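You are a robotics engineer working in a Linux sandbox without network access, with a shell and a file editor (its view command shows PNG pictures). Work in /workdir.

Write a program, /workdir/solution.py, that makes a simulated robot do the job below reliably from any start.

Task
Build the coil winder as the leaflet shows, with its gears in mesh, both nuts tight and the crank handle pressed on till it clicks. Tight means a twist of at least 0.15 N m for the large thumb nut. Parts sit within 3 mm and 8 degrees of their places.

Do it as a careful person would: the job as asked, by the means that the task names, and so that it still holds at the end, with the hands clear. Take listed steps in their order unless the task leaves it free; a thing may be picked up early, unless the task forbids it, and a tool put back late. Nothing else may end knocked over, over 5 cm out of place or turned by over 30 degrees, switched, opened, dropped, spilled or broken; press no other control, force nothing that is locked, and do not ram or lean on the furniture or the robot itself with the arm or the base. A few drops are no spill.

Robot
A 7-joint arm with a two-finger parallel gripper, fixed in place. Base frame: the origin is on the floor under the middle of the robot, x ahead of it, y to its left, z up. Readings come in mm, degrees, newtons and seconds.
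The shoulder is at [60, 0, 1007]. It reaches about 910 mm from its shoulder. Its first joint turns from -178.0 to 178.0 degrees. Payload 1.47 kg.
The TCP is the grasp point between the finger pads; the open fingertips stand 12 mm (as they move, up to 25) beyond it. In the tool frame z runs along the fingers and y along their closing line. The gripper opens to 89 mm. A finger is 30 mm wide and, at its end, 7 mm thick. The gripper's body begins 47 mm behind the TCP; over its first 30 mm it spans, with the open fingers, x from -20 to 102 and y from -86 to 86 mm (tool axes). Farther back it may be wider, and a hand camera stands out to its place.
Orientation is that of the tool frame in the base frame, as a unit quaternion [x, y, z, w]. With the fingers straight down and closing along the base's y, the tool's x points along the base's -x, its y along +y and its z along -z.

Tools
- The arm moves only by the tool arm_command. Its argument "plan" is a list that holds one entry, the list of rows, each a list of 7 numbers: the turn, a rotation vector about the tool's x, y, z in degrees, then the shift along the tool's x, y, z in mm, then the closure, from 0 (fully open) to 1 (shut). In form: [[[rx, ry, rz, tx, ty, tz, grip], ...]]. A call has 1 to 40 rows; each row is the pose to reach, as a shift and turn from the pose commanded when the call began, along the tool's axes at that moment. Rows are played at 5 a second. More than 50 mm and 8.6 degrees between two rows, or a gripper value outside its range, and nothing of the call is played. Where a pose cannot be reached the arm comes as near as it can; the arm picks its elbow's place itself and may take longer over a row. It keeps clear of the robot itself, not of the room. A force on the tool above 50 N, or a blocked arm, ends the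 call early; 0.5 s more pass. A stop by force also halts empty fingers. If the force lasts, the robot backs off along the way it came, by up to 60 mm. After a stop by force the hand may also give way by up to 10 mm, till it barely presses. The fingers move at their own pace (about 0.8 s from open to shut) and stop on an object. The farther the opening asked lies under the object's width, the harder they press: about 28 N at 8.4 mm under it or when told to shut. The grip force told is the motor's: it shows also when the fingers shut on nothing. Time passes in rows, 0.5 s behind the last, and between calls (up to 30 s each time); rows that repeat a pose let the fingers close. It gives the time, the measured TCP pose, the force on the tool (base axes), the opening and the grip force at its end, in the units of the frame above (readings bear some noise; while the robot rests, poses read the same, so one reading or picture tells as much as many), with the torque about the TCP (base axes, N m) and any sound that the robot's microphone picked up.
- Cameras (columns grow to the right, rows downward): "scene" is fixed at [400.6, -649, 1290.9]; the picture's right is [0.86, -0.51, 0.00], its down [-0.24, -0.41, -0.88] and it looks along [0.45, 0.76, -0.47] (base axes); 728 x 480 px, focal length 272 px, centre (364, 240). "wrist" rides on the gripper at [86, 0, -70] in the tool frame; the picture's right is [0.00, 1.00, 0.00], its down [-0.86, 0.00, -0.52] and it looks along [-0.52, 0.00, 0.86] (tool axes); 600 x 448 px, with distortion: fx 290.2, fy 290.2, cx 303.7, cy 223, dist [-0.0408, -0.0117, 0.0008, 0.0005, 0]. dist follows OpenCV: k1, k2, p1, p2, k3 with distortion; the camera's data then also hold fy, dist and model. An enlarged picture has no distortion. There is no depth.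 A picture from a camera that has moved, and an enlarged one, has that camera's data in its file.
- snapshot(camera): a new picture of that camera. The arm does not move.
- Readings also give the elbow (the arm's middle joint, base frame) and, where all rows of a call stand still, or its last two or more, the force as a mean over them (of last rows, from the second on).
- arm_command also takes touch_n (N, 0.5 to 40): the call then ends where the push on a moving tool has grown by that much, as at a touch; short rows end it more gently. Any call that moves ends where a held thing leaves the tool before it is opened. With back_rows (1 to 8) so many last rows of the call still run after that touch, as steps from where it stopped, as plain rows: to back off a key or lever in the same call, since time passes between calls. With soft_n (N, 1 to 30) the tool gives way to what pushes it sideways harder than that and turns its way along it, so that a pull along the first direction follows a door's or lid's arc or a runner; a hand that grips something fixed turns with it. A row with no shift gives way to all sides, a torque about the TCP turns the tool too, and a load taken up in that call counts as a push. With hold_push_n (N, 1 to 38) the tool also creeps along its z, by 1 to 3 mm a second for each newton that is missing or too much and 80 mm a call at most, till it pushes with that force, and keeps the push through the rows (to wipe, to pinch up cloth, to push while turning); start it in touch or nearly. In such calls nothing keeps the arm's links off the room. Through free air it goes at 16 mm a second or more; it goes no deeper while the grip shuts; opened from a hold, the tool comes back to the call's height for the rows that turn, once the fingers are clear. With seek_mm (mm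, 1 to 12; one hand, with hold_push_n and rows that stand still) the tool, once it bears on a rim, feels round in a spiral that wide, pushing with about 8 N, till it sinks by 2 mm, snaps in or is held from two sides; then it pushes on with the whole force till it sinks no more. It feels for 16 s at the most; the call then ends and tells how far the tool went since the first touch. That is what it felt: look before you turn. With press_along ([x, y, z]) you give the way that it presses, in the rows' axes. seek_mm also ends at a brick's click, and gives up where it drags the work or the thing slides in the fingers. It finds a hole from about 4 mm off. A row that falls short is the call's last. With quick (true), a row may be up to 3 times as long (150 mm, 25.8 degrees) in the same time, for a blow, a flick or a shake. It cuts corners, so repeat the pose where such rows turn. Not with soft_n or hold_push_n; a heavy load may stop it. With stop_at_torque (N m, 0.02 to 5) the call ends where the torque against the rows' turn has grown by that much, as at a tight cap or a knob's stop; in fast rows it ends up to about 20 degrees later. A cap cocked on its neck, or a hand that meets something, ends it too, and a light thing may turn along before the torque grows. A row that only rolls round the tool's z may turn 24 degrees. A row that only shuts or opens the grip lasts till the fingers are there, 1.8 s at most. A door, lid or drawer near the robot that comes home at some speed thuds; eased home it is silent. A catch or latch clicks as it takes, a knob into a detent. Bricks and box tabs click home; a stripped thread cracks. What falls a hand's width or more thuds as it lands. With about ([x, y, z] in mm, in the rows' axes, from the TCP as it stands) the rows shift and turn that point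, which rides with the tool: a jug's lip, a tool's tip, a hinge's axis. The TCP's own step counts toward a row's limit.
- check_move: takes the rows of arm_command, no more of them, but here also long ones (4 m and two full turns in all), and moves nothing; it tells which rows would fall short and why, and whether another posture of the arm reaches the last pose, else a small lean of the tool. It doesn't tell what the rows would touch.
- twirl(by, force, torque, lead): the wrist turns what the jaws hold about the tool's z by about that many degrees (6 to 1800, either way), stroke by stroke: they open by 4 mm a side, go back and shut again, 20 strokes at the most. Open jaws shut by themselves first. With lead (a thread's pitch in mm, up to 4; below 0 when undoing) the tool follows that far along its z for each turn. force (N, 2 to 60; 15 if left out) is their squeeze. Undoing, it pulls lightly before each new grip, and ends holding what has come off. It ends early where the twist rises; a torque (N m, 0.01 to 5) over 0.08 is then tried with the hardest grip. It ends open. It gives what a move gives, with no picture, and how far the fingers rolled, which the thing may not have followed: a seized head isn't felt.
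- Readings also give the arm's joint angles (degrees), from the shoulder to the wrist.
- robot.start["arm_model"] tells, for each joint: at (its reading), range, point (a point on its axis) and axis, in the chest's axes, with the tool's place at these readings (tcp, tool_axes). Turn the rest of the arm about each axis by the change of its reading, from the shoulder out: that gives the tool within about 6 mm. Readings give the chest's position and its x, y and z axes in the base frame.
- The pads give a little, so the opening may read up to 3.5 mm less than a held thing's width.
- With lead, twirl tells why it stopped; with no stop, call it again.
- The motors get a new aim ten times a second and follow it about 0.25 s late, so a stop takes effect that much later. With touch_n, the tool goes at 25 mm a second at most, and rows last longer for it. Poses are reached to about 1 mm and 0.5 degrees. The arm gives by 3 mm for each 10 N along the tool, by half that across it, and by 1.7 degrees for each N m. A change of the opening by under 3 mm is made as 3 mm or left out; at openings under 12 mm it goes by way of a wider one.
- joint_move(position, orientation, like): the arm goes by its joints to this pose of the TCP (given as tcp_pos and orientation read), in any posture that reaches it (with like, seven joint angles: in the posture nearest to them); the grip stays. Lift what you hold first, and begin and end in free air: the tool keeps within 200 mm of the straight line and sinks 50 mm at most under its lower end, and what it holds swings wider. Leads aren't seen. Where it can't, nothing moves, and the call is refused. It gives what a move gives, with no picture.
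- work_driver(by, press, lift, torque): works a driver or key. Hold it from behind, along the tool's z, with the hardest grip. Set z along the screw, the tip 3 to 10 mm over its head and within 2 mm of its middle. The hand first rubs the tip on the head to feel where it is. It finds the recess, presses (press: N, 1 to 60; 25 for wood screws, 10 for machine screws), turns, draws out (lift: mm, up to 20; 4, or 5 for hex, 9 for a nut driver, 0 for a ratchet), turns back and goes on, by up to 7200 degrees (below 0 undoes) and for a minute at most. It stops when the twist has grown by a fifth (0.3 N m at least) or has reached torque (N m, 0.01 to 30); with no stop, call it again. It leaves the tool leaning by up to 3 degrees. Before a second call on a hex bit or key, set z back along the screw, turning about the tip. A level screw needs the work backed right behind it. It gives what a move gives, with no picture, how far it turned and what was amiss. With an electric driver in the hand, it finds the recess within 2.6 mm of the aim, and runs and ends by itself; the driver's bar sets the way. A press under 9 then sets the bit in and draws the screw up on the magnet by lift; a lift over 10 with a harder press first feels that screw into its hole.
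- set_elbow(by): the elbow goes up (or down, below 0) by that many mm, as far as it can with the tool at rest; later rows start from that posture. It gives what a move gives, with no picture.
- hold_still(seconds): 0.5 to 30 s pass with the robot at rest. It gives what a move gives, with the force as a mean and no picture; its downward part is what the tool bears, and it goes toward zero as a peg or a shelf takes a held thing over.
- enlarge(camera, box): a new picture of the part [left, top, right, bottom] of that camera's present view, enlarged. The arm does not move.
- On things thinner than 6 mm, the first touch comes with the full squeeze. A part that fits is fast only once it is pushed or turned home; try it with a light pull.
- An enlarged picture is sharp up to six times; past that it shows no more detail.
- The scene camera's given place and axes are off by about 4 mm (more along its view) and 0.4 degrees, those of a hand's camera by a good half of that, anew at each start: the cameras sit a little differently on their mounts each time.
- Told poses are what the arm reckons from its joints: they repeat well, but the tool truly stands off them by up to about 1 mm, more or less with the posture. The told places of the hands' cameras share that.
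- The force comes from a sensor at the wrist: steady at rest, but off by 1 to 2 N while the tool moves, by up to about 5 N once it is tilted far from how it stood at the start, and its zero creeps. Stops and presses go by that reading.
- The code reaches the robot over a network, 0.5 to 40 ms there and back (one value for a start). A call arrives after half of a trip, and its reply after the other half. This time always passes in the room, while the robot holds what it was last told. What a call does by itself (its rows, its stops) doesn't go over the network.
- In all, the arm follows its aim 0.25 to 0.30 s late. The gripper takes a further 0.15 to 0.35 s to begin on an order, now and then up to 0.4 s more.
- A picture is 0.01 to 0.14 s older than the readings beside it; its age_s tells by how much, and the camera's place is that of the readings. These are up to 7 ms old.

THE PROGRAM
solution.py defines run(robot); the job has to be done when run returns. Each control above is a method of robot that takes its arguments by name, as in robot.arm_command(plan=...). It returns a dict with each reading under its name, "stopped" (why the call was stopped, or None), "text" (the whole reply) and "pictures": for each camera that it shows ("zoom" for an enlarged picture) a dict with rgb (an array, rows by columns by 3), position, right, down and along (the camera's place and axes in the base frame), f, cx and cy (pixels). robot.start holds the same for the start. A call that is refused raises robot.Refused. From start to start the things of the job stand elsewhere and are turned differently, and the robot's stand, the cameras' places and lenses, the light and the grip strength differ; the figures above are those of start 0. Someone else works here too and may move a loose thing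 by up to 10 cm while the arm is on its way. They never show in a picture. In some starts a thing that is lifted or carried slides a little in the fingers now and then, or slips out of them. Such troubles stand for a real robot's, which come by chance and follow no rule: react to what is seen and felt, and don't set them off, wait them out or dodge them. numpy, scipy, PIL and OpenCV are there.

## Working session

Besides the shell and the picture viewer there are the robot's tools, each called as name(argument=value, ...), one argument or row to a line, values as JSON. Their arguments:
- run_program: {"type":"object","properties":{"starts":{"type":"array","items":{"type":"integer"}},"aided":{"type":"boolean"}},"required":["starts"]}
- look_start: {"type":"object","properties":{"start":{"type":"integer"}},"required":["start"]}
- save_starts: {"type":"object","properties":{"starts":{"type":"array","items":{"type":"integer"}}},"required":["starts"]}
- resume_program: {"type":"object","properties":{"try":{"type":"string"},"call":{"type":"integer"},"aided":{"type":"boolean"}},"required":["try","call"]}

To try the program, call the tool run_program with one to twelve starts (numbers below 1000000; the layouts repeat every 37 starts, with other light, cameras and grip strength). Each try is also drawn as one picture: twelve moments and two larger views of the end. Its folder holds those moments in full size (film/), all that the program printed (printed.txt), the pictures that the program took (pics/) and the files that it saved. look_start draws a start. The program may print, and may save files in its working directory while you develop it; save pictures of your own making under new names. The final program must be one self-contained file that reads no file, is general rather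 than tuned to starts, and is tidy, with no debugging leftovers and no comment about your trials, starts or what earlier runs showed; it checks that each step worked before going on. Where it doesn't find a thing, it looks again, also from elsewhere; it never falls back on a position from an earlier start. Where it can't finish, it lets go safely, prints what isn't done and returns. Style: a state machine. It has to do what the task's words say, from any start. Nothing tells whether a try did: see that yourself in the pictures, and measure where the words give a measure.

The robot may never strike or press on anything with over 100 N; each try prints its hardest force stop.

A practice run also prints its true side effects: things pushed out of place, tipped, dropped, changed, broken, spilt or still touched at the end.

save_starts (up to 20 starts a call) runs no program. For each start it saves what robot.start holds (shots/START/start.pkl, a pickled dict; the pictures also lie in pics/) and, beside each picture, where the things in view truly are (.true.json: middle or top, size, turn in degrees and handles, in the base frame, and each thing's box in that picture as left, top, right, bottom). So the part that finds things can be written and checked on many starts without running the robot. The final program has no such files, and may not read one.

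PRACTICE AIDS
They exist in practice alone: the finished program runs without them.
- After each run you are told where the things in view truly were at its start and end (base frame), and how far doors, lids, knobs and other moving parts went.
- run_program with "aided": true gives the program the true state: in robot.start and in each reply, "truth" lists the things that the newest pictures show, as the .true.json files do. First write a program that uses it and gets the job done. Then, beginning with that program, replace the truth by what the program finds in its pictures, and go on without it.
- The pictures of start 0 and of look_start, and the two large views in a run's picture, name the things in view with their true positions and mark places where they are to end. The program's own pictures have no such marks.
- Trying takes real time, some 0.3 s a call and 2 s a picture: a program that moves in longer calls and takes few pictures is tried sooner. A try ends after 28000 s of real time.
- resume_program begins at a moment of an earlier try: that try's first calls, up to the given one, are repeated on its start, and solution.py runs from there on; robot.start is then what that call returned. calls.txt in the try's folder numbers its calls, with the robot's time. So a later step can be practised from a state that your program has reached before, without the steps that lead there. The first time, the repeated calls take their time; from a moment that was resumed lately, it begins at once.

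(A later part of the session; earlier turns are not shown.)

```bash
cd /workdir && cat src/30_vision.py src/35_finding.py src/37_fitting.py
```

```text
# ---------------------------------------------------------------- measuring in pictures

MOUNT = pose(turn('y', -31.12) @ turn('z', 90), (85.7, 0.0, -70.8))  # the wrist camera in the tool frame
FINE = (1.5, 1.0, 0.6, 0.4, 0.3, 0.3)  # how far edges are sought, round by round, for a pose that is nearly known


def told_pose(picture):
    axes = Rotation.from_matrix(np.c_[picture['right'], picture['down'], picture['along']])
    return pose(axes.as_matrix(), picture['position'])


class View:
    """One picture of the wrist camera without distortion, and where it was taken."""

    def __init__(self, picture, correction, opening):
        self.f, self.cx, self.cy = picture['f'], picture['cx'] - 0.5, picture['cy'] - 0.5
        self.rgb = picture['rgb']
        if picture.get('dist') is not None:
            matrix = np.array([[self.f, 0, self.cx], [0, picture['fy'], self.cy], [0, 0, 1]])
            self.rgb = cv2.undistort(self.rgb, matrix, np.array(picture['dist'], float))
        self.height, self.width = self.rgb.shape[:2]
        self.told = told_pose(picture)
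        self.tool = self.told @ inverse(MOUNT)
        self.camera = self.told @ correction
        self.opening = opening
        self._smooth = {}

    @property
    def eye(self):
        return self.camera[:3, 3]

    def smooth(self, sigma):
        if sigma not in self._smooth:
            self._smooth[sigma] = cv2.GaussianBlur(self.rgb.astype(np.float32), (0, 0), sigma)
        return self._smooth[sigma]

    def project(self, points):
        local = apply(inverse(self.camera), points)
        return local[..., :2] / np.maximum(local[..., 2:], 1e-3) * self.f + (self.cx, self.cy)

    def inside(self, pixels, border=3):
        return ((pixels >= border) & (pixels < (self.width - 1 - border, self.height - 1 - border))).all(-1)

    def on_level(self, pixels, z):
        """Where the rays through these pixels meet the height z."""
        pixels = np.asarray(pixels, float)
        rays = np.concatenate([(pixels - (self.cx, self.cy)) / self.f, np.ones(pixels.shape[:-1] + (1,))], -1)
        rays = rays @ self.camera[:3, :3].T
        return self.eye + rays * ((z - self.eye[2]) / np.minimum(rays[..., 2:], -1e-3))

    def pixels_per_mm(self, point):
        return self.f / max(apply(inverse(self.camera), point)[2], 1.0)

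    def sample(self, pixels, sigma):
        """Colours at pixels, an array of shape (a, b, 2)."""
        return cv2.remap(self.smooth(sigma), pixels.astype(np.float32), None, cv2.INTER_LINEAR,
                         borderMode=cv2.BORDER_REPLICATE)

    def unhidden(self, points, others):
        """Which points are hidden neither by the fingers nor by others, a list of (shape, pose)."""
        free = np.ones(len(points), bool)
        for shape, T in [(finger_shape(self.opening), self.tool)] + list(others):
            back = inverse(T)
            free &= ~shape.hides(apply(back, points), apply(back, self.eye), 0.7)
        return free

    def edges(self, shape, T, others):
        """The shape's visible edge points and tangents, in its own frame."""
        eye = apply(inverse(T), self.eye)
        points, tangents = shape.edges(eye)
        world = apply(T, points)
        seen = self.inside(self.project(world)) & ~shape.hides(points, eye, -0.12)
        seen &= self.unhidden(world, others)
        return points[seen], tangents[seen]

    def normals(self, world, tangents):
        """Pixels of edge points, and the directions across the edges there."""
        pixels = self.project(world)
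        along = self.project(world + 0.05 * tangents) - pixels
        along /= np.linalg.norm(along, axis=-1, keepdims=True) + 1e-12
        return pixels, np.stack([-along[..., 1], along[..., 0]], -1)


def contrast(before, after):
    """Size of a colour step, counted for more in the dark."""
    level = (before + after).mean(-1) / 2
    return np.linalg.norm(after - before, axis=-1) / np.sqrt((level + 25) / 150)


def find_edges(view, pixels, normals, reach):
    """For each point the offset along its normal to the most likely edge, and that edge's contrast."""
    step = max(0.5, reach / 14)
    offsets = np.arange(-round(reach / step) - 2, round(reach / step) + 3) * step
    line = pixels[:, None] + offsets[None, :, None] * normals[:, None]
    sideways = np.c_[normals[:, 1], -normals[:, 0]][:, None] * 1.2
    sigma = 0.7 if step < 0.9 else 1.3
    colours = sum(view.sample(line + k * sideways, sigma) for k in (-1, 0, 1)) / 3
    slope = np.linalg.norm(colours[:, 2:] - colours[:, :-2], axis=-1)
    strength = contrast(colours[:, :-2], colours[:, 2:]) / (2 * min(step, 1.0))
    peak = (slope[:, 1:-1] >= slope[:, :-2]) & (slope[:, 1:-1] > slope[:, 2:])
    merit = peak * np.minimum(strength[:, 1:-1], 22.0) * np.exp(-(offsets[2:-2] / reach) ** 2)
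    rows, best = np.arange(len(pixels)), merit.argmax(1)
    a, b, c = (slope[rows, best + k] for k in range(3))
    fine = np.clip((a - c) / (2 * np.minimum(a - 2 * b + c, -1e-6)), -0.5, 0.5)
    return offsets[best + 2] + fine * step, strength[rows, best + 1] * peak[rows, best]


def edge_weight(strength):
    return np.clip((strength - 3.0) / 12.0, 0.0, 1.0)


class Fit:
    """A shape's pose as measured; quality is the share of its visible edges found in place."""

    def __init__(self, T, quality=0.0, matches=()):
        self.T, self.quality, self.matches = T, quality, matches


def refine(views, shape, T, sigma, others=(), reaches=(2.5, 1.5, 0.9, 0.5, 0.3, 0.3)):
    """Pulls the shape's edges onto those of the views.

    sigma is how far the pose may be from T (mm along x, y, z, then degrees about them);
    reaches is how far edges are sought in each round (mm).
    """
    prior, stiffness = T, 1 / np.r_[sigma[:3], np.radians(sigma[3:])] ** 2
    for reach in reaches:
        matches = []
        for view in views:
            points, tangents = view.edges(shape, T, others)
            if len(points) >= 8:
                pixels, normals = view.normals(apply(T, points), tangents @ T[:3, :3].T)
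                span = max(2.0, reach * view.pixels_per_mm(T[:3, 3]))
                offset, strength = find_edges(view, pixels, normals, span)
                matches.append((view, points, pixels + offset[:, None] * normals, normals, strength, span))
        if not matches:
            return Fit(prior)
        for _ in range(4):
            normal_matrix, pull = np.diag(stiffness), stiffness * difference(prior, T)
            for view, points, found, normals, strength, span in matches:
                world = apply(T, points)
                local = apply(inverse(view.camera), world)
                error = ((found - view.project(world)) * normals).sum(1)
                slope = np.c_[normals, -(normals * local[:, :2]).sum(1) / local[:, 2]]
                slope = (slope * view.f / local[:, 2:]) @ view.camera[:3, :3].T
                jacobian = np.c_[slope, np.cross(world - T[:3, 3], slope)]
                scale = 0.3 * span
                weight = edge_weight(strength) / (1 + (error / scale) ** 2) ** 2 / (scale ** 2 + 1.0)
                normal_matrix += jacobian.T @ (jacobian * weight[:, None])
                pull += jacobian.T @ (weight * error)
            T = nudged(T, np.linalg.solve(normal_matrix, pull))
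    hits = []
    for view, points, found, normals, strength, span in matches:
        error = ((found - view.project(apply(T, points))) * normals).sum(1)
        hits.append((np.abs(error) < 0.5 * span) & (strength > 5.0))
    return Fit(T, float(np.concatenate(hits).mean()), matches)
# ---------------------------------------------------------------- finding things

HUES = {'red': (340, 369), 'orange': (9, 31), 'yellow': (31, 65), 'teal': (160, 198),
        'blue': (205, 243), 'purple': (248, 295)}


class Wall:
    """The line along the feet of the leaflets, which stand behind the work."""

    def __init__(self, angle, distance):
        self.normal, self.distance = direction(angle), distance

    def gap(self, points):
        """How far the points are in front of the line."""
        return self.distance - np.asarray(points)[..., :2] @ self.normal[:2]


def find_wall(views):
    """The longest straight step from the grey bench up to white card."""
    def best_line(angles, distances, half):
        scores = np.zeros((len(angles), len(distances)))
        for row, angle in enumerate(angles):
            along = np.arange(-600, 900, 12.0)[None, :, None] * direction(angle + 90)
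            line = distances[:, None, None] * direction(angle) + along + BENCH_Z * UP
            for view in views:
                front, back = (view.project(line + s * half * direction(angle)) for s in (-1, 1))
                seen = view.inside(front) & view.inside(back)
                front, back = (view.sample(p, 0.7).min(-1) + 5 for p in (front, back))
                scores[row] += (np.clip(back / front - 1.1, -0.1, 0.25) * seen * (front > 60)).sum(1)
        row, column = np.unravel_index(scores.argmax(), scores.shape)
        return angles[row], distances[column]

    angle, distance = best_line(np.arange(-60, 91, 1.5), np.arange(500, 1000, 5.0), 7.0)
    return Wall(*best_line(angle + np.arange(-2, 2.1, 0.25), distance + np.arange(-20, 21.0), 3.0))


class Blob:
    """A patch that stands out from the bench; doubt grows with a slanted or cut-off view of it."""

    def __init__(self, colour, outline, area, doubt):
        self.colour, self.outline, self.area, self.doubt = colour, outline, area, doubt
        centre, size, angle = cv2.minAreaRect(outline[:, :2].astype(np.float32))
        self.centre = np.array([*centre, BENCH_Z])
        self.length, self.width = max(size), min(size)
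        self.angle = angle if size[0] > size[1] else angle + 90

    def distance(self, points):
        """From the points to the patch's edge, below zero inside it."""
        offset = (points - self.centre) @ turn('z', self.angle)
        along = np.maximum(np.abs(offset[..., 0]) - (self.length - self.width) / 2, 0)
        return np.hypot(along, offset[..., 1]) - self.width / 2


def colour_masks(view, bench):
    """Masks by colour name, with the bench taken as neutral grey."""
    image = view.smooth(0.7)
    image = image / np.median(image[bench], axis=0)
    hue, saturation, value = cv2.split(cv2.cvtColor(image.astype(np.float32), cv2.COLOR_RGB2HSV))
    masks = {}
    for name, (low, high) in HUES.items():
        least = 0.36 if name == 'blue' else 0.22
        masks[name] = ((hue - low) % 360 < high - low) & (saturation > least) & (saturation * value > 0.13)
    grey = image.mean(-1)
    small = cv2.resize(np.where(bench & (saturation < 0.2), grey, 1.0), None, fx=0.25, fy=0.25,
                       interpolation=cv2.INTER_AREA)
    window = int(np.clip(9 * view.f / (view.eye[2] - BENCH_Z), 6, 25)) * 2 + 1
    around = cv2.medianBlur(np.clip(small * 120, 0, 255).astype(np.uint8), window)
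    around = cv2.resize(around, (view.width, view.height)).astype(np.float32) / 120
    masks['white'] = (grey > 1.16 * around) & (saturation < 0.16) & bench
    masks['black'] = (value < 0.58 * around) & (saturation * value < 0.16) & bench
    return masks


def find_blobs(view, wall, others=()):
    """The patches on the bench in this view, leaving out what others, a list of (shape, pose), hide."""
    grid = np.stack(np.meshgrid(np.arange(2, view.width + 2, 4), np.arange(2, view.height + 2, 4)), -1)
    ground = view.on_level(grid, BENCH_Z)
    free = view.unhidden(ground.reshape(-1, 3), others).reshape(grid.shape[:2])
    free = cv2.erode(free.astype(np.uint8), np.ones((3, 3))) > 0
    free &= np.linalg.norm(ground - view.eye, axis=-1) < 2.2 * (view.eye[2] - BENCH_Z)

    def full(mask):
        return np.repeat(np.repeat(mask, 4, 0), 4, 1)[:view.height, :view.width]

    gap = wall.gap(ground)
    bench = full(free & (gap > 7) & (gap < BENCH_DEPTH - 4))
    near = full(free & (gap > 3) & (gap < BENCH_DEPTH + 30))
    if bench.sum() < 2000:
        return []
    border = cv2.erode(near.astype(np.uint8), np.ones((5, 5)), borderValue=0) == 0
    blobs = []
    for colour, mask in colour_masks(view, bench).items():
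        mask = cv2.morphologyEx((mask & near).astype(np.uint8), cv2.MORPH_CLOSE, np.ones((3, 3)))
        for contour in cv2.findContours(mask, cv2.RETR_EXTERNAL, cv2.CHAIN_APPROX_NONE)[0]:
            pixels = contour[:, 0]
            if len(pixels) < 12:
                continue
            outline = view.on_level(pixels, BENCH_Z + (26 if colour == 'white' else 13))
            area = cv2.contourArea(outline[:, :2].astype(np.float32))
            if area > 90:
                slant = apart(outline.mean(0), view.eye) / (view.eye[2] - BENCH_Z)
                blobs.append(Blob(colour, outline, area, slant + 2.0 * border[pixels[:, 1], pixels[:, 0]].any()))
    coloured = [b for b in blobs if b.colour in HUES]
    return coloured + [b for b in blobs if b.colour not in HUES and b.length < 60 and b.width > 9
                       and all(c.distance(b.centre) > 7 for c in coloured)]


def merge_blobs(blobs):
    """Keeps the best sighting of each patch."""
    kept = []
    for blob in sorted(blobs, key=lambda b: b.doubt):
        if all(k.colour != blob.colour or k.distance(blob.centre) > 6 for k in kept):
            kept.append(blob)
    return kept


def base_guesses(blobs):
    """Poses at which an orange, a teal and a yellow spot lie in a row as on the base."""
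    spots = [[b for b in blobs if b.colour == colour and b.length < 45] for colour in ('orange', 'teal', 'yellow')]
    guesses = []
    for first, middle, last in itertools.product(*spots):
        error = abs(apart(first.centre, last.centre) - 2 * AXLE) + apart((first.centre + last.centre) / 2, middle.centre)
        if error < 14:
            guesses.append((error, upright(middle.centre, heading(last.centre - first.centre))))
    return [T for _, T in sorted(guesses, key=lambda g: g[0])]
# ---------------------------------------------------------------- fitting the kit's shapes


def edge_scores(view, shape, T, steps, others, blur):
    """How well the shape's edges lie on those of the view, for T nudged by each of steps."""
    points, tangents = view.edges(shape, T, others)
    if len(points) < 12:
        return np.zeros(len(steps))
    every = max(1, len(points) // 150)
    arms, tangents = points[::every] @ T[:3, :3].T, tangents[::every] @ T[:3, :3].T
    turns = Rotation.from_rotvec(steps[:, 3:]).as_matrix().transpose(0, 2, 1)
    pixels, normals = view.normals(arms @ turns + (T[:3, 3] + steps[:, :3])[:, None], tangents @ turns)
    span = max(1.0, round(2 * blur * view.pixels_per_mm(T[:3, 3])) / 2)
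    before, after = (view.sample(pixels + s * span * normals, 0.6 * span) for s in (-1, 1))
    return (np.sqrt(np.minimum(contrast(before, after), 70.0) / 70.0) * view.inside(pixels)).mean(1)


def search(views, shape, starts, others, blur, *sweeps):
    """The best pose on a grid about any of starts; a sweep is a step (6 numbers) and its multiples to try."""
    steps, favour = np.zeros((1, 6)), np.ones(1)
    for step, multiples in sweeps:
        steps = (steps[:, None] + np.outer(multiples, step)[None]).reshape(-1, 6)
        favour = np.outer(favour, 1 - 0.02 * np.abs(multiples) / multiples.max()).ravel()
    batches = np.array_split(steps, 1 + len(steps) // 2000)
    scores = np.array([np.concatenate([sum(edge_scores(view, shape, T, batch, others, blur) for view in views)
                                       for batch in batches]) for T in starts])
    start, step = np.unravel_index((scores * favour).argmax(), scores.shape)
    return nudged(starts[start], steps[step])


def slide(axis, reach, step):
    return np.r_[axis, 0, 0, 0], np.arange(-round(reach / step), round(reach / step) + 1) * step


def swing(axis, reach, step):
    return np.r_[0, 0, 0, np.radians(axis)], np.arange(-round(reach / step), round(reach / step) + 1) * step


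def slides(reach, step):
    return slide((1, 0, 0), reach, step), slide((0, 1, 0), reach, step)


def fit_turned(views, kind, T, sigma, others):
    """Measures a part that is nearly at T but for a turn about its axis."""
    if kind.rough is kind.shape:
        return refine(views, kind.shape, T, sigma, others, FINE)
    starts = [T @ upright((0, 0, 0), yaw) for yaw in range(0, kind.period, 30)]
    sweeps = (*slides(1.2, 0.6), swing(T[:3, 2], 15, 1.5))
    groups = [[start] for start in starts] if kind.period == 60 else [starts]
    fits = [refine(views, kind.shape, search(views, kind.shape, group, others, 0.5, *sweeps), sigma, others, FINE[1:])
            for group in groups]
    return max(fits, key=lambda fit: fit.quality)


def fit_base(view, T):
    T = search([view], BASE, [T], (), 1.0, *slides(12, 1.0), swing(UP, 10, 1.25))
    return refine([view], BASE, T, (3, 3, 3, 0.3, 0.3, 3))


def fit_standing(views, kind, T, others, reach, doubt):
    """Measures an upright part within reach of T, however it is turned; doubt is that in its height."""
    T = search(views, kind.rough, [T], others, 0.7, *slides(reach, min(reach / 4, 0.8)))
    return fit_turned(views, kind, T, (2, 2, doubt, 0.01, 0.01, 4 if kind.period else 0.01), others)


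def fit_on_pin(views, kind, seats, depth, others):
    """Measures a part that is on one of the seats, most likely the first, or stuck up to depth above it."""
    raised = [shifted(seat, depth / 2 * UP) for seat in seats]
    sweeps = *slides(1.5, 0.75), slide(UP, depth / 2 + 1, 0.8)
    starts = seats[:1] + [search(views, shape, raised, others, 0.7, *sweeps) for shape in {kind.shape, kind.rough}]
    fits = [fit_turned(views, kind, T, (1, 1, 1.5, 0.01, 0.01, 4 if kind.period else 0.01), others) for T in starts]
    return max(fits, key=lambda fit: fit.quality)


def fit_plate(view, blob, others):
    """Measures the plate, on its rest, on the bench or aslant between the two."""
    starts = [upright(blob.centre + z * UP, blob.angle) @ pose(turn('y', slant))
              for z, slant in ((12, 0), (0, 0), (8, 4.5), (8, -4.5))]
    sweeps = *slides(20, 1.5), swing(UP, 6, 1.0)
    fits = [refine([view], PLATE.shape, search([view], PLATE.shape, [T], others, 1.5, *sweeps), (3, 3, 3, 1, 1, 5),
                   others) for T in starts]
    return max(fits, key=lambda fit: fit.quality)


def fit_fallen(view, kind, place, tilt, others):
    """Measures by its edges a plain part that rests at this tilt near place."""
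    starts = [kind.resting(place, toppled(yaw, tilt)) for yaw in (range(0, 360, 12) if tilt < 180 else [0])]
    T = search([view], kind.rough, starts, others, 0.8, *slides(10, 1.0))
    sigma = (3, 3, 0.7, 3, 3, 8) if tilt < 180 else (3, 3, 1, 0.01, 0.01, 0.01)
    fits = [refine([view], kind.rough, end, sigma, others, (2.0, 1.5, 1.0, 0.6, 0.4, 0.3, 0.3))
            for end in ([T, kind.reversed(T)] if tilt < 180 and not kind.two_ended else [T])]
    return max(fits, key=lambda fit: fit.quality)


def fit_outlines(views, blobs, kind):
    """Measures a part, however it lies, by its patches in views from several sides."""
    bearings = np.array([direction(angle)[:2] for angle in range(0, 360, 15)]).T
    extents = [(view.project(blob.outline) @ bearings).max(0) + 0.5 for view, blob in zip(views, blobs)]
    place = np.mean([blob.centre for blob in blobs], axis=0)

    def unpack(x):
        return kind.resting(place + x[:3], toppled(*x[3:]))

    def misses(x, tilt):
        hull = apply(unpack(x), kind.hull)
        errors = [((view.project(hull) @ bearings).max(0) - extent) / view.pixels_per_mm(place)
                  for view, extent in zip(views, extents)]
        return np.concatenate(errors + [[x[2], (x[4] - tilt) / 4]])

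    best = min((least_squares(misses, [0, 0, 0, yaw, tilt], args=(tilt,), loss='cauchy', max_nfev=25)
                for tilt in (0, *kind.tilts) for yaw in range(0, 360, 60)), key=lambda result: result.cost)
    return Fit(unpack(best.x), float(np.mean(np.abs(best.fun) < 1.0)))


def fit_held(views, kind, T):
    """Measures a part that was last known at T between the fingers, where it may have slid or turned."""
    spin = 5 if kind.period else 0.01
    fit = refine(views, kind.shape, T, (0.7, 0.7, 0.7, 2, 2, spin), (), FINE)
    if fit.quality > kind.good + 0.2:
        return fit
    across, sigma, middle = views[0].tool[:3, 1], (3, 3, 3, 5, 5, spin), apply(T, (0, 0, kind.height / 2))
    sweeps = slide(np.cross(UP, across), 12, 0.7), slide(UP, 12, 0.7)
    fits = [fit]
    for angle in (0, -7, 7, -14, 14):
        start = swung(T, across, angle, middle)
        fits.append(refine(views, kind.shape, search(views, kind.shape, [start], (), 0.7, *sweeps), sigma))
    if kind.rough is not kind.shape:
        fits.append(fit_turned(views, kind, search(views, kind.rough, [T], (), 0.7, *sweeps), sigma, ()))
    best = max(fits, key=lambda f: f.quality)
    return best if best.quality > fit.quality + 0.08 else fit


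def fit_assembly(view, shape, T, others, reach, turn_reach):
    """Measures the base with all that is on it, within reach (mm) and turn_reach (degrees) of T."""
    def refined(start, doubt):
        return refine([view], shape, start, (2, 2, 0.01, 0.01, 0.01, doubt), others, (2.0, 1.5, 1.2, 1.2))

    unmoved = refined(T, 0.2)
    if reach > 20:
        T = search([view], shape, [T], others, 3.5, *slides(reach, 4.0), swing(UP, turn_reach, 2.5))
        reach, turn_reach = 5, 3
    moved = refined(search([view], shape, [T], others, 1.0, *slides(reach, 1.0), swing(UP, turn_reach, 0.5)), 1.0)
    return moved if moved.quality > unmoved.quality + 0.05 else unmoved


def calibrate(views, T):
    """The camera's true seat on the hand, and the base's pose, from views of the base at several yaws."""
    sigma = np.r_[2.5, 2.5, 2.5, np.radians([0.3] * 3), 20, 20, 0.2, np.radians([0.05, 0.05, 10])]

    def unpack(x):
        correction = nudged(np.eye(4), x[:6] * sigma[:6])
        for view in views:
            view.camera = view.told @ correction
        return correction, nudged(T, x[6:] * sigma[6:])

    def residuals(x):
        base = unpack(x)[1]
        errors = [x]
        for view, points, found, normals, strength, span in matches:
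            error = ((found - view.project(apply(base, points))) * normals).sum(1) / (0.6 * span)
            errors.append(np.sqrt(edge_weight(strength) / (1 + error ** 2)) * error)
        return np.concatenate(errors)

    fits = [fit_base(view, T) for view in views]
    matches = [match for fit in fits for match in fit.matches]
    correction, base = unpack(least_squares(residuals, np.zeros(12)).x)
    return correction, refine(views, BASE, base, (1, 1, 0.2, 0.05, 0.05, 1), (), (0.5, 0.3))
```

```bash
cd /workdir && cat src/40_room.py src/45_grasps.py src/50_arm.py
```

```text
# ---------------------------------------------------------------- where the hand can go

SHOULDER = np.array([60.0, 0.0, 1007.0])
LONGEST = 643.0  # from the shoulder to the wrist joint, a little short of the straight arm
HEIGHTS = {'red': 26, 'orange': 45, 'yellow': 33, 'teal': 22, 'blue': 32, 'purple': 12, 'white': 26, 'black': 18}
HOVER = 65.0


def wrist_joint(tools):
    """From the shoulder to the wrist joint, which lies 76 mm beside the tool's axis; for one pose or many."""
    axis = tools[..., :3, 2]
    offset = tools[..., :3, 3] - 247 * axis - SHOULDER
    beside = offset - (offset * axis).sum(-1, keepdims=True) * axis
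    return offset - 76 * beside / np.linalg.norm(beside, axis=-1, keepdims=True)


def stretch(tools):
    return np.linalg.norm(wrist_joint(tools), axis=-1)


def wrist_bend(tools):
    """About how far the tool is bent down or aside from the forearm, with the elbow up; the wrist flips below 0."""
    wrist = wrist_joint(tools)
    length, flat = np.linalg.norm(wrist, axis=-1), np.linalg.norm(wrist[..., :2], axis=-1)
    corner = np.arccos(np.clip((351.2 ** 2 + length ** 2 - 297.7 ** 2) / (2 * 351.2 * length), -1, 1))
    slope = np.arctan2(wrist[..., 2], flat) - corner - math.radians(12.7)
    outward = (wrist[..., :2] * tools[..., :2, 2]).sum(-1) / flat
    aside = np.arccos(np.minimum(np.hypot(outward, tools[..., 2, 2]), 1))
    down = slope + np.pi / 2 - np.arctan2(outward, -tools[..., 2, 2])
    return np.degrees(down * np.cos(aside) + 0.45 * aside)


def hand_angles(tools):
    """The camera's direction, counted from straight away from the robot, and the lean."""
    outward = tools[..., :2, 3] - SHOULDER[:2]
    yaw = np.arctan2(tools[..., 1, 1], tools[..., 0, 1]) + np.pi / 2
    lean = np.arctan2(tools[..., 0, 2] * np.cos(yaw) + tools[..., 1, 2] * np.sin(yaw), -tools[..., 2, 2])
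    return wrap(np.degrees(yaw - np.arctan2(outward[..., 1], outward[..., 0]))), np.degrees(lean)


def hand_at(position, twist, lean):
    return pose(hand_rotation(heading(position - SHOULDER) + twist, lean), position)


def carried(tools, points):
    """Points of the tool frame, in the base frame for each of many tool poses."""
    return points @ tools[..., :3, :3].swapaxes(-1, -2) + tools[..., None, :3, 3]


def shortfall(clearance, wanted, least):
    """A cost that is 0 with the wanted clearance, 1 with the least, and endless below that."""
    return np.where(clearance < least, np.inf, (np.maximum(wanted - clearance, 0) / (wanted - least)) ** 2)


class Room:
    """What is known to stand about.

    fitted holds each fitted part's pose on the base, snags the tool poses that proved to be blocked.
    """

    def __init__(self):
        self.wall = None
        self.blobs = []
        self.base = None
        self.fitted = {}
        self.snags = []

    def things(self, without=None):
        """The base and what is fitted to it, as (shape, pose)."""
        if self.base is None:
            return []
        return [(BASE, self.base)] + [(step.kind.shape, self.base @ T)
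                                      for step, T in self.fitted.items() if step is not without]

    def assembly(self):
        """The base and what is fitted to it as one shape, without what depends on how the parts are turned."""
        shape = Shape().include(BASE, np.zeros(3)).rectangle(105.5, 44.5, 12, 100).rectangle(106, 45, 0.3)
        for step, T in self.fitted.items():
            shape.include(step.kind.rough, T[:3, 3])
        return shape

    def ceiling(self):
        """A height that is well over everything on the bench."""
        return BENCH_Z + 15 + max([51] + [T[2, 3] + step.kind.height for step, T in self.fitted.items()])

    def loose(self):
        """The patches that are not the base or on it."""
        if self.base is None:
            return self.blobs
        return [b for b in self.blobs if (np.abs(apply(inverse(self.base), b.centre)[:2]) > (112, 50)).any()]

    def wall_clearance(self, points):
        height = points[..., 2] - BENCH_Z
        recess = np.minimum(0.25 * height, 0.72 * (LEAFLET_TOP - points[..., 2]))
        return np.where(points[..., 2] < LEAFLET_TOP + 25, self.wall.gap(points) + np.maximum(recess, 0), 999.0)

    def cost(self, tools, opening, own=None):
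        """How awkward each of the tool poses is, coming from above; endless where it cannot be.

        own is a point on the part that is being taken, which is no obstacle.
        """
        tools = np.asarray(tools)
        raised = pose(None, HOVER * UP) @ tools
        twist, lean = hand_angles(tools)
        cost = shortfall(LONGEST - stretch(tools), 25, 0) + shortfall(LONGEST + 4 - stretch(raised), 10, 0)
        cost += shortfall(145 - np.abs(twist), 130, 0) + np.minimum((lean * np.sin(np.radians(twist)) / 25) ** 2, 2.5)
        cost += 6 * shortfall(wrist_bend(tools), 26, 6)
        for snag in self.snags:
            cost += 8 * (np.abs(tools - snag) < (0.3, 0.3, 0.3, 6)).all((1, 2))
        possible = np.isfinite(cost)
        local, pad = hand_points(opening)
        points = carried(tools[possible], local)
        to_wall = np.minimum(self.wall_clearance(points), self.wall_clearance(points + HOVER * UP))
        crowding = 2 * shortfall((to_wall - pad).min(1), 25, 3)
        crowding += shortfall((points[..., 2] - pad - BENCH_Z).min(1), 0.6, 0.5)
        for shape, T in self.things():
            for clearance in shape.clearances(apply(inverse(T), points)):
                crowding += shortfall((clearance - pad).min(1), 6, 0.5)
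        for blob in self.loose():
            if own is None or blob.distance(own) > 3:
                height = 18 if blob.length > 150 else HEIGHTS[blob.colour]
                clearance = np.maximum(blob.distance(points), points[..., 2] - BENCH_Z - height) - pad
                crowding += 4 * shortfall(np.maximum(clearance.min(1), -3), 8, -3.1)
        cost[possible] += crowding
        return cost

    def cleared(self, tool, points, floor):
        """The tool pose, shifted until these points of its frame are above floor and off the wall, in reach."""
        tool = shifted(tool, max(0.0, floor - apply(tool, points)[:, 2].min()) * UP)
        for _ in range(12):
            short = 15 - self.wall_clearance(apply(tool, points)).min()
            tool = shifted(tool, -max(short, 0.0) * self.wall.normal)
            over = stretch(tool) - LONGEST - 4
            if over <= 0:
                break
            tool = shifted(tool, -(over + 0.5) * direction(heading(tool[:3, 3] - SHOULDER)))
        return tool

    def route(self, start, goal, points):
        """Ways from start to goal for the hand and its load: up, across, and down."""
        floor = self.ceiling()
        ends = [shifted(T, max(0.0, floor - apply(T, points)[:, 2].min()) * UP) for T in (start, goal)]
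        first, last = (np.r_[T[:3, 3], hand_angles(T)] for T in ends)
        count = 2 + int(max(np.linalg.norm((last - first)[:3]) / 40, np.abs(last - first)[3:].max() / 8))
        across = []
        for *position, twist, lean in np.linspace(first, last, count + 1)[1:-1]:
            tools = [hand_at(np.array(position), twist, share * lean) for share in np.linspace(1, 0, 11)]
            across.append(self.cleared(next((T for T in tools if wrist_bend(T) > 12), tools[-1]), points, floor))
        return [ends[0]], across + [ends[1]], [goal]

    def seats(self, step):
        """The poses in which the step's part fits at its place, and a cost for each."""
        kind, foot = step.kind, np.array([step.x, 0.0, step.seat])
        mate = self.fitted.get(step.mate)
        if kind is PLATE:
            yaws = np.array([0.0, 180.0])
        elif kind in (TEAL, YELLOW):
            yaws = np.arange(0, 360, 30.0) - yaw_of(mate) * 26 / 12
        elif kind in (WHEEL, BOBBIN):
            yaws = np.arange(0, 360, 60.0) + yaw_of(mate)
        else:
            yaws = np.arange(0, 360, 10.0)
        if kind is HANDLE:
            foot = apply(mate, (CRANK, 0, 12))
        unlike_leaflet = {ORANGE: 0.3 * (yaws % 60 > 0), WHEEL: np.abs(wrap(yaws - 180)) / 100}.get(kind, 0 * yaws)
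        return np.array([self.base @ upright(foot, yaw) for yaw in yaws]), unlike_leaflet

    def seat_like(self, step, T):
        """The one of the step's seats that is turned most like T."""
        return min(self.seats(step)[0], key=lambda seat: abs(wrap(yaw_of(seat) - yaw_of(T))))
# ---------------------------------------------------------------- choosing grasps

YAWS = np.arange(0, 360, 10.0)
LEANS = (-32, -25, -12, 0, 15, 30, 45, 58, 65)  # farther either way, the camera or the wrist meets the bench


class Grasp:
    """A tool pose at which to take a part across width.

    With rests (poses, and a cost for each), the part is set down at one of them and taken anew.
    """

    def __init__(self, cost=np.inf, tool=None, width=0, rests=None):
        self.cost, self.tool, self.width, self.rests = cost, tool, width, rests
        self.opening = round(width + PLAY)


def standing_hold(kind, lean, floor, along=0.0, roll=0.0):
    """The tool's pose on a standing part that has the camera on its +x side, with the fingertips at floor."""
    rotation = turn('x', roll) @ hand_rotation(0, lean)
    height = floor + 8 * math.cos(math.radians(lean)) + 15 * abs(math.sin(math.radians(lean)))
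    along += math.copysign(np.clip(0.4 * (abs(lean) - 15), 0, 7), lean)  # keeps the part on the pads' lower corner
    return pose(rotation, (along, 0, height) - rotation @ (0, 0, tip_reach(kind.width) - 8))


def around(foot, yaws):
    return np.array([upright(foot, yaw) for yaw in yaws])


def standing_grasps(room, kind, T, leans):
    """For each way to hold the part standing at T: the hold, the tool poses and their costs."""
    foot, floor, yaws, variants = T[:3, 3], kind.floor, YAWS, [(0, 0)]
    if kind is PLATE:
        floor, yaws = max(floor, BENCH_Z + 1.2 - foot[2]), np.array([0, 180])
        variants = list(itertools.product((0, -8, 8, -16, 16), (0, -5, 5, -9, 9, -13, 13)))
    for lean, (along, roll) in itertools.product(leans, variants):
        hold = standing_hold(kind, lean, floor, along, roll)
        tools = around(foot, yaw_of(T) + yaws) @ hold
        awkwardness = (lean / 12) ** 2 + (along / 8) ** 2 + (roll / 5) ** 2
        yield hold, tools, room.cost(tools, round(kind.width + PLAY), foot) + awkwardness


def release_opening(kind):
    return round(kind.width + 9)


def stroke(room, foot, hold):
    """The tool poses of the longest clockwise turn of a nut at foot, and a cost for it."""
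    yaws = heading(foot - SHOULDER) - heading(hold[:3, 1]) - 90 + np.arange(135, -136, -7.5)
    tools = around(foot, yaws) @ hold
    costs = room.cost(tools, release_opening(NUT))
    runs = [list(run) for free, run in itertools.groupby(range(len(yaws)), lambda k: costs[k] < 9) if free]
    run = max(runs, key=len, default=[])
    return tools[run], (costs[run].mean() / 2 + 40 / len(run) if len(run) > 4 else np.inf)


def direct_grasp(room, step, T):
    """The best grasp of the part standing at T with which it can also be put in its place."""
    kind, best = step.kind, Grasp()
    seats, seat_costs = room.seats(step)
    foot, turns = seats[0, :3, 3], np.array([yaw_of(seat) - yaw_of(T) for seat in seats])
    for hold, tools, costs in standing_grasps(room, kind, T, (0, 4, 8, 12, 16, 20, -5, -10, -15, 25, 30, 35, 40)):
        if costs.min() >= best.cost:
            continue
        if kind is NUT:
            at_place = np.full(72, stroke(room, foot, hold)[1])
        else:
            at_place = room.cost(around(foot, np.arange(0, 360, 5.0)) @ hold, release_opening(kind))
        for tool, cost in zip(tools, costs):
            yaws = heading(tool[:3, 1]) + 90 + turns
            cost += (at_place[np.round(yaws / 5).astype(int) % 72] + seat_costs).min()
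            if cost < best.cost:
                best = Grasp(cost, tool, kind.width)
    return best


def free_spots(room, kind, point):
    """Clear places on the bench for the part that is now at point, near it or the base, with a cost for each."""
    sideways = np.cross(UP, room.wall.normal)
    ends = sorted([point @ sideways, room.base[:3, 3] @ sideways])
    spots = np.array([(room.wall.distance - gap) * room.wall.normal + s * sideways + BENCH_Z * UP
                      for gap in range(90, 300, 20) for s in np.arange(ends[0] - 160, ends[1] + 161, 20)])
    clearance = np.min([list(BASE.clearances(apply(inverse(room.base), spots)))[-1]] +
                       [blob.distance(spots) for blob in room.loose() if blob.distance(point) > 3], axis=0)
    radius = np.linalg.norm(spots[:, :2] - SHOULDER[:2], axis=1)
    costs = shortfall(clearance - kind.radius, 45, 15) + shortfall(715 - radius, 40, 0)
    costs += shortfall(radius, 520, 380) + shortfall(room.wall.gap(spots), 140, 60)
    costs += np.linalg.norm(spots - point, axis=1) / 300
    chosen = []
    for k in np.argsort(costs):
        if np.isfinite(costs[k]) and all(apart(spots[k], spot) > 35 for spot, _ in chosen):
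            chosen.append((spots[k], costs[k]))
    return chosen[:16]


def rests_at(kind, spot, rotation):
    """The poses in which a part with this rotation, however spun, touches the bench at spot."""
    return np.array([kind.resting(spot, turn('z', yaw) @ rotation) for yaw in YAWS])


def best_rest(room, kind, T, options, sequel=None):
    """The best of the options, each a Grasp of the part at T and the tool's rotation for setting it down.

    sequel gives for poses of the part the cost of going on from there.
    """
    best, middle = Grasp(), kind.middle(T)
    spots = free_spots(room, kind, middle)
    for grasp, rotation in sorted(options, key=lambda option: option[0].cost):
        hold = inverse(T) @ grasp.tool
        for spot, spot_cost in spots:
            if grasp.cost + spot_cost < best.cost:
                rests = rests_at(kind, spot, rotation @ hold[:3, :3].T)
                later = sequel(rests) if sequel else np.zeros(len(rests))
                cost = grasp.cost + spot_cost + (later + room.cost(rests @ hold, grasp.opening, middle)).min()
                if cost < best.cost:
                    best = Grasp(cost, grasp.tool, grasp.width, (rests, later))
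    return best


def fetching_grasp(room, kind, T):
    """The best grasp of the part standing at T with which it can be set down within easy reach."""
    grasps = standing_grasps(room, kind, T, (0, 10, 20, 25, 30, 35, 40, 45, -10, -20))
    return best_rest(room, kind, T, [(Grasp(costs.min(), tools[costs.argmin()], kind.width), hold[:3, :3])
                                     for hold, tools, costs in grasps])


def girth_grasp(kind, T, rotation, turned):
    """The grasp with this rotation that has most of the widest girth of the part at T between the pads.

    The fingertips keep off the bench, also once the part has been turned by the rotation turned.
    """
    girth = np.unique([z for _, _, radius, z0, z1 in kind.rough.cylinders if radius > kind.radius - 1.1
                       for z in range(math.ceil(z0), math.ceil(z1))]) + 0.5 - kind.height / 2
    middles = np.array(list(itertools.product(range(-34, 35), [0], range(-34, 35))), float)
    points = middles[:, None] + girth[:, None] * (T[:3, 2] @ rotation)
    depth = np.minimum(15 - np.abs(points[..., 0]), 14 - np.abs(points[..., 2] + 14))
    overlap = np.minimum(np.clip(depth / 5, 0, 1).sum(1), 14) - 0.01 * np.linalg.norm(middles + 10 * UP, axis=1)
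    for R, margin in ((np.eye(3), 1.0), (turned, 2.0)):
        up, lowest = (R @ rotation)[2], ((kind.hull - kind.height / 2 * UP) @ (R @ T[:3, :3])[2]).min()
        overlap[-15 * abs(up[0]) - middles @ up - lowest < margin] = 0
    position = kind.middle(T) - rotation @ (middles[overlap.argmax()] + tip_reach(2 * kind.radius) * UP)
    return Grasp(8 / overlap.max() if overlap.max() > 0.7 else np.inf, pose(rotation, position), 2 * kind.radius)


def righting_grasps(kind, T):
    """Grasps of the fallen part at T, each with the tool's rotation for setting it down.

    That has it so nearly upright that it settles on its foot, or on its side if it is upside down.
    """
    tilt, towards = tilt_of(T), heading(T[:3, 2])
    steady = 0.55 * math.degrees(math.atan2(kind.radius, kind.height / 2))
    for side, lean in itertools.product((1, -1), LEANS):
        most = LEANS[-1] - lean if side > 0 else lean - LEANS[0]
        lefts = [max(tilt - most, 60)] if tilt > 130 else [left for left in (0, steady / 2, steady) if left < tilt]
        for left in lefts:
            if tilt - left < most + 0.5 and left < 111:
                turned = rotation_of(math.radians(left - tilt) * direction(towards + 90))
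                grasp = girth_grasp(kind, T, hand_rotation(towards + 90 - 90 * side, lean), turned)
                grasp.cost += max(left - 90, 0) / 4 if tilt > 130 else 5 * (left / steady) ** 2
                yield grasp, turned @ grasp.tool[:3, :3]


def shifting_grasps(kind, T):
    """Grasps of the fallen part at T with which it can be carried as it is: by its girth, or by its ends."""
    towards = heading(T[:3, 2])
    for side, lean in itertools.product((0, 180), LEANS[1:-2]):
        yield girth_grasp(kind, T, hand_rotation(towards + side, lean), np.eye(3))
    if kind.plain and abs(tilt_of(T) - 90) < 10:
        for side, along in itertools.product((90, -90), (0, -10, 10)):
            position = kind.middle(T) + along * direction(towards + 90)
            position[2] += 1.5 + tip_reach(kind.height) - kind.radius
            yield Grasp(3 + abs(along) / 5, pose(hand_rotation(towards + side), position), kind.height)


def fallen_grasp(room, kind, T):
    """The best grasp of the fallen part at T with which it can be righted, or else be laid down more handily."""
    middle = kind.middle(T)
    ends = [T, kind.reversed(T)] if kind.two_ended else [T]
    rightings = sorted((option for end in ends for option in righting_grasps(kind, end)), key=lambda o: o[0].cost)

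    def priced(grasp):
        tools = [spun(grasp.tool, yaw, middle) for yaw in (YAWS if tilt_of(T) > 175 else [0])]
        costs = room.cost(tools, grasp.opening, middle)
        return Grasp(grasp.cost + costs.min(), tools[costs.argmin()], grasp.width)

    def sequel(rests):
        return 14 + np.min([grasp.cost + room.cost(rests @ inverse(T) @ grasp.tool, grasp.opening, middle)
                            for grasp, _ in rightings[:6]], axis=0)

    best = best_rest(room, kind, T, [(priced(grasp), rotation) for grasp, rotation in rightings])
    if best.cost > 20:
        shiftings = sorted(map(priced, shifting_grasps(kind, T)), key=lambda grasp: grasp.cost)[:3]
        shifting = best_rest(room, kind, T, [(grasp, grasp.tool[:3, :3]) for grasp in shiftings], sequel)
        best = min(best, shifting, key=lambda grasp: grasp.cost)
    return best


def choose_grasp(room, step, T):
    if tilt_of(T) > 20:
        return fallen_grasp(room, step.kind, T)
    grasp = direct_grasp(room, step, T)
    if grasp.cost > 12:
        fetch = fetching_grasp(room, step.kind, T)
        if fetch.rests and fetch.cost + 8 + direct_grasp(room, step, fetch.rests[0][0]).cost < grasp.cost:
            return fetch
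    return grasp


def pressing_pose(room, point):
    """The best pose in which the shut fingertips rest on the point."""
    holds = [pose(hand_rotation(0, lean)) @ pose(None, (0, 0, -tip_reach(0))) for lean in (0, 3, 6, 9, 12, 16)]
    tools = np.concatenate([around(point, YAWS) @ hold for hold in holds])
    costs = room.cost(pose(None, 12 * UP) @ tools, 14) + (hand_angles(tools)[1] / 6) ** 2
    return tools[costs.argmin()]
# ---------------------------------------------------------------- the arm


class Setback(Exception):
    """A step did not work out."""


def resampled(poses, mm, degrees, eased=True):
    """Poses along the way through the given ones (without the first), at most mm and degrees apart."""
    steps = [difference(b, a) for a, b in zip(poses, poses[1:])]
    lengths = [max(np.linalg.norm(s[:3]) / mm, math.degrees(np.linalg.norm(s[3:])) / degrees, 1e-6) for s in steps]
    marks = np.r_[0, np.cumsum(lengths)]
    count = math.ceil(marks[-1] * (1.3 if eased else 1.0))
    shares = np.arange(1, count + 1) / count
    if eased:
        shares = (shares + (1 - np.cos(np.pi * shares)) / 2) / 2
    places = np.minimum(np.interp(shares * marks[-1], marks, np.arange(len(marks))), len(steps) - 1e-9)
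    return [nudged(poses[int(place)], steps[int(place)] * (place % 1)) for place in places]


class Arm:
    """Moves the hand and takes pictures, in terms of poses in the base frame."""

    def __init__(self, robot):
        self.robot = robot
        self.correction = np.eye(4)
        self.grip = 1 - robot.start['gripper_width'] / FULL_OPENING
        self.lens = None
        self.clicked = False
        self._take(robot.start)

    def _take(self, reply, aim=None):
        """Notes a reply; aim, the pose that rows count from, is the measured one unless it is known better."""
        self.reply = reply
        self.clicked |= any(sound in str(reply.get('heard', '')) for sound in ('click', 'snap'))
        self.opening = float(reply['gripper_width'])
        self.tool = pose(Rotation.from_quat(reply['orientation']).as_matrix(), reply['tcp_pos'])
        known = aim is not None and not reply['stopped'] and np.linalg.norm(difference(aim, self.tool)[:3]) < 2.0
        self.aim = nudged(aim, 0.3 * difference(self.tool, aim)) if known else self.tool
        return reply

    @property
    def force(self):
        return np.array(self.reply.get('mean force', self.reply['force']), float)

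    @property
    def twist(self):
        """The torque on the hand about the vertical, which a nut's resistance raises."""
        return self.reply['wrist_torque'][2]

    @property
    def flipped(self):
        """Whether the wrist is bent the other way than the planning takes it to be."""
        angles = self.reply['joint angles']
        return angles[5] < 0 or abs(angles[4]) > 140

    def view(self):
        """The wrist camera's whole picture."""
        self.lens = View(self.robot.snapshot(camera='wrist')['pictures']['wrist'], self.correction, round(self.opening))
        return self.lens

    def zoom(self, centre, radius):
        """An enlarged picture of the ball of this radius about centre."""
        lens = self.lens or self.view()
        x, y, depth = apply(inverse(self.tool @ MOUNT @ self.correction), centre)
        scale, size = lens.f / max(depth, 30.0), np.array([lens.width, lens.height], float)
        half = np.minimum(np.array([1.34, 1.0]) * max(37.0, radius * scale), size / 2)
        middle = np.clip((lens.cx + x * scale, lens.cy + y * scale), half, size - half)
        box = [int(round(v)) for v in np.r_[middle - half, middle + half]]
        picture = self.robot.enlarge(camera='wrist', box=box)['pictures']['zoom']
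        return View(picture, self.correction, round(self.opening))

    def zooms(self, kind, T):
        return [self.zoom(apply(T, centre), radius) for centre, radius in kind.spots]

    def rows(self, poses):
        steps = [inverse(self.aim) @ T for T in poses]
        grip = float(np.clip(self.grip, 0, 1))
        return [[*np.degrees(vector_of(S[:3, :3])).tolist(), *S[:3, 3].tolist(), grip] for S in steps]

    def play(self, poses, **options):
        """Goes through the poses; returns why it stopped early, or None."""
        for first in range(0, len(poses), 40):
            batch = poses[first:first + 40]
            reply = self._take(self.robot.arm_command(plan=[self.rows(batch)], **options), batch[-1])
            if reply['stopped']:
                return reply['stopped']
        return None

    def follow(self, *ways, mm=30.0, degrees=6.0):
        """Goes through free air along each of the ways, a list of poses, slowing down between them."""
        poses, start = [], self.aim
        for way in ways:
            poses += resampled([start] + list(way), mm, degrees)
            start = way[-1]
        stopped = self.play(poses + [start])
        if stopped:
            raise Setback(f'the arm stopped on its way: {stopped}')

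    def move(self, *goals, **options):
        self.follow(*([goal] for goal in goals), **options)

    def rise(self, height):
        self.move(shifted(self.aim, height * UP), mm=15.0)

    def settle(self, goal):
        """Moves to goal, and again if the arm ends far off."""
        for _ in range(2):
            error = difference(goal, self.tool)
            if np.linalg.norm(error[:3]) < 0.8 and math.degrees(np.linalg.norm(error[3:])) < 0.25:
                return
            self.move(goal, mm=15.0)

    def feel(self, goal, newtons, mm):
        """Goes towards goal by mm a row until it touches something; returns whether it did."""
        return self.play(resampled([self.aim, goal], mm, 2.0, eased=False), touch_n=newtons) is not None

    def seek(self, newtons, mm):
        """Presses straight down, feeling round for a way in."""
        self.play([self.aim] * 2, hold_push_n=newtons, seek_mm=mm, press_along=(-self.aim[2, :3]).tolist())

    def open_to(self, opening):
        self.grip = 1 - min(opening, FULL_OPENING) / FULL_OPENING
        self.play([self.aim] * 2)

    def shut(self):
        self.grip = 1.0
        self.play([self.aim] * 2)

    def lift_elbow(self):
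        """Brings the elbow back to the top when it has wandered to one side."""
        sideways = direction(heading(wrist_joint(self.tool)) + 90)
        if abs((self.reply['elbow'] - SHOULDER) @ sideways) > 70:
            self._take(self.robot.set_elbow(by=150))

    def jump(self, goal, like):
        """Goes by the joints, to the posture nearest to like."""
        self._take(self.robot.joint_move(position=goal[:3, 3].tolist(), like=[float(a) for a in like],
                                         orientation=Rotation.from_matrix(goal[:3, :3]).as_quat().tolist()))
```

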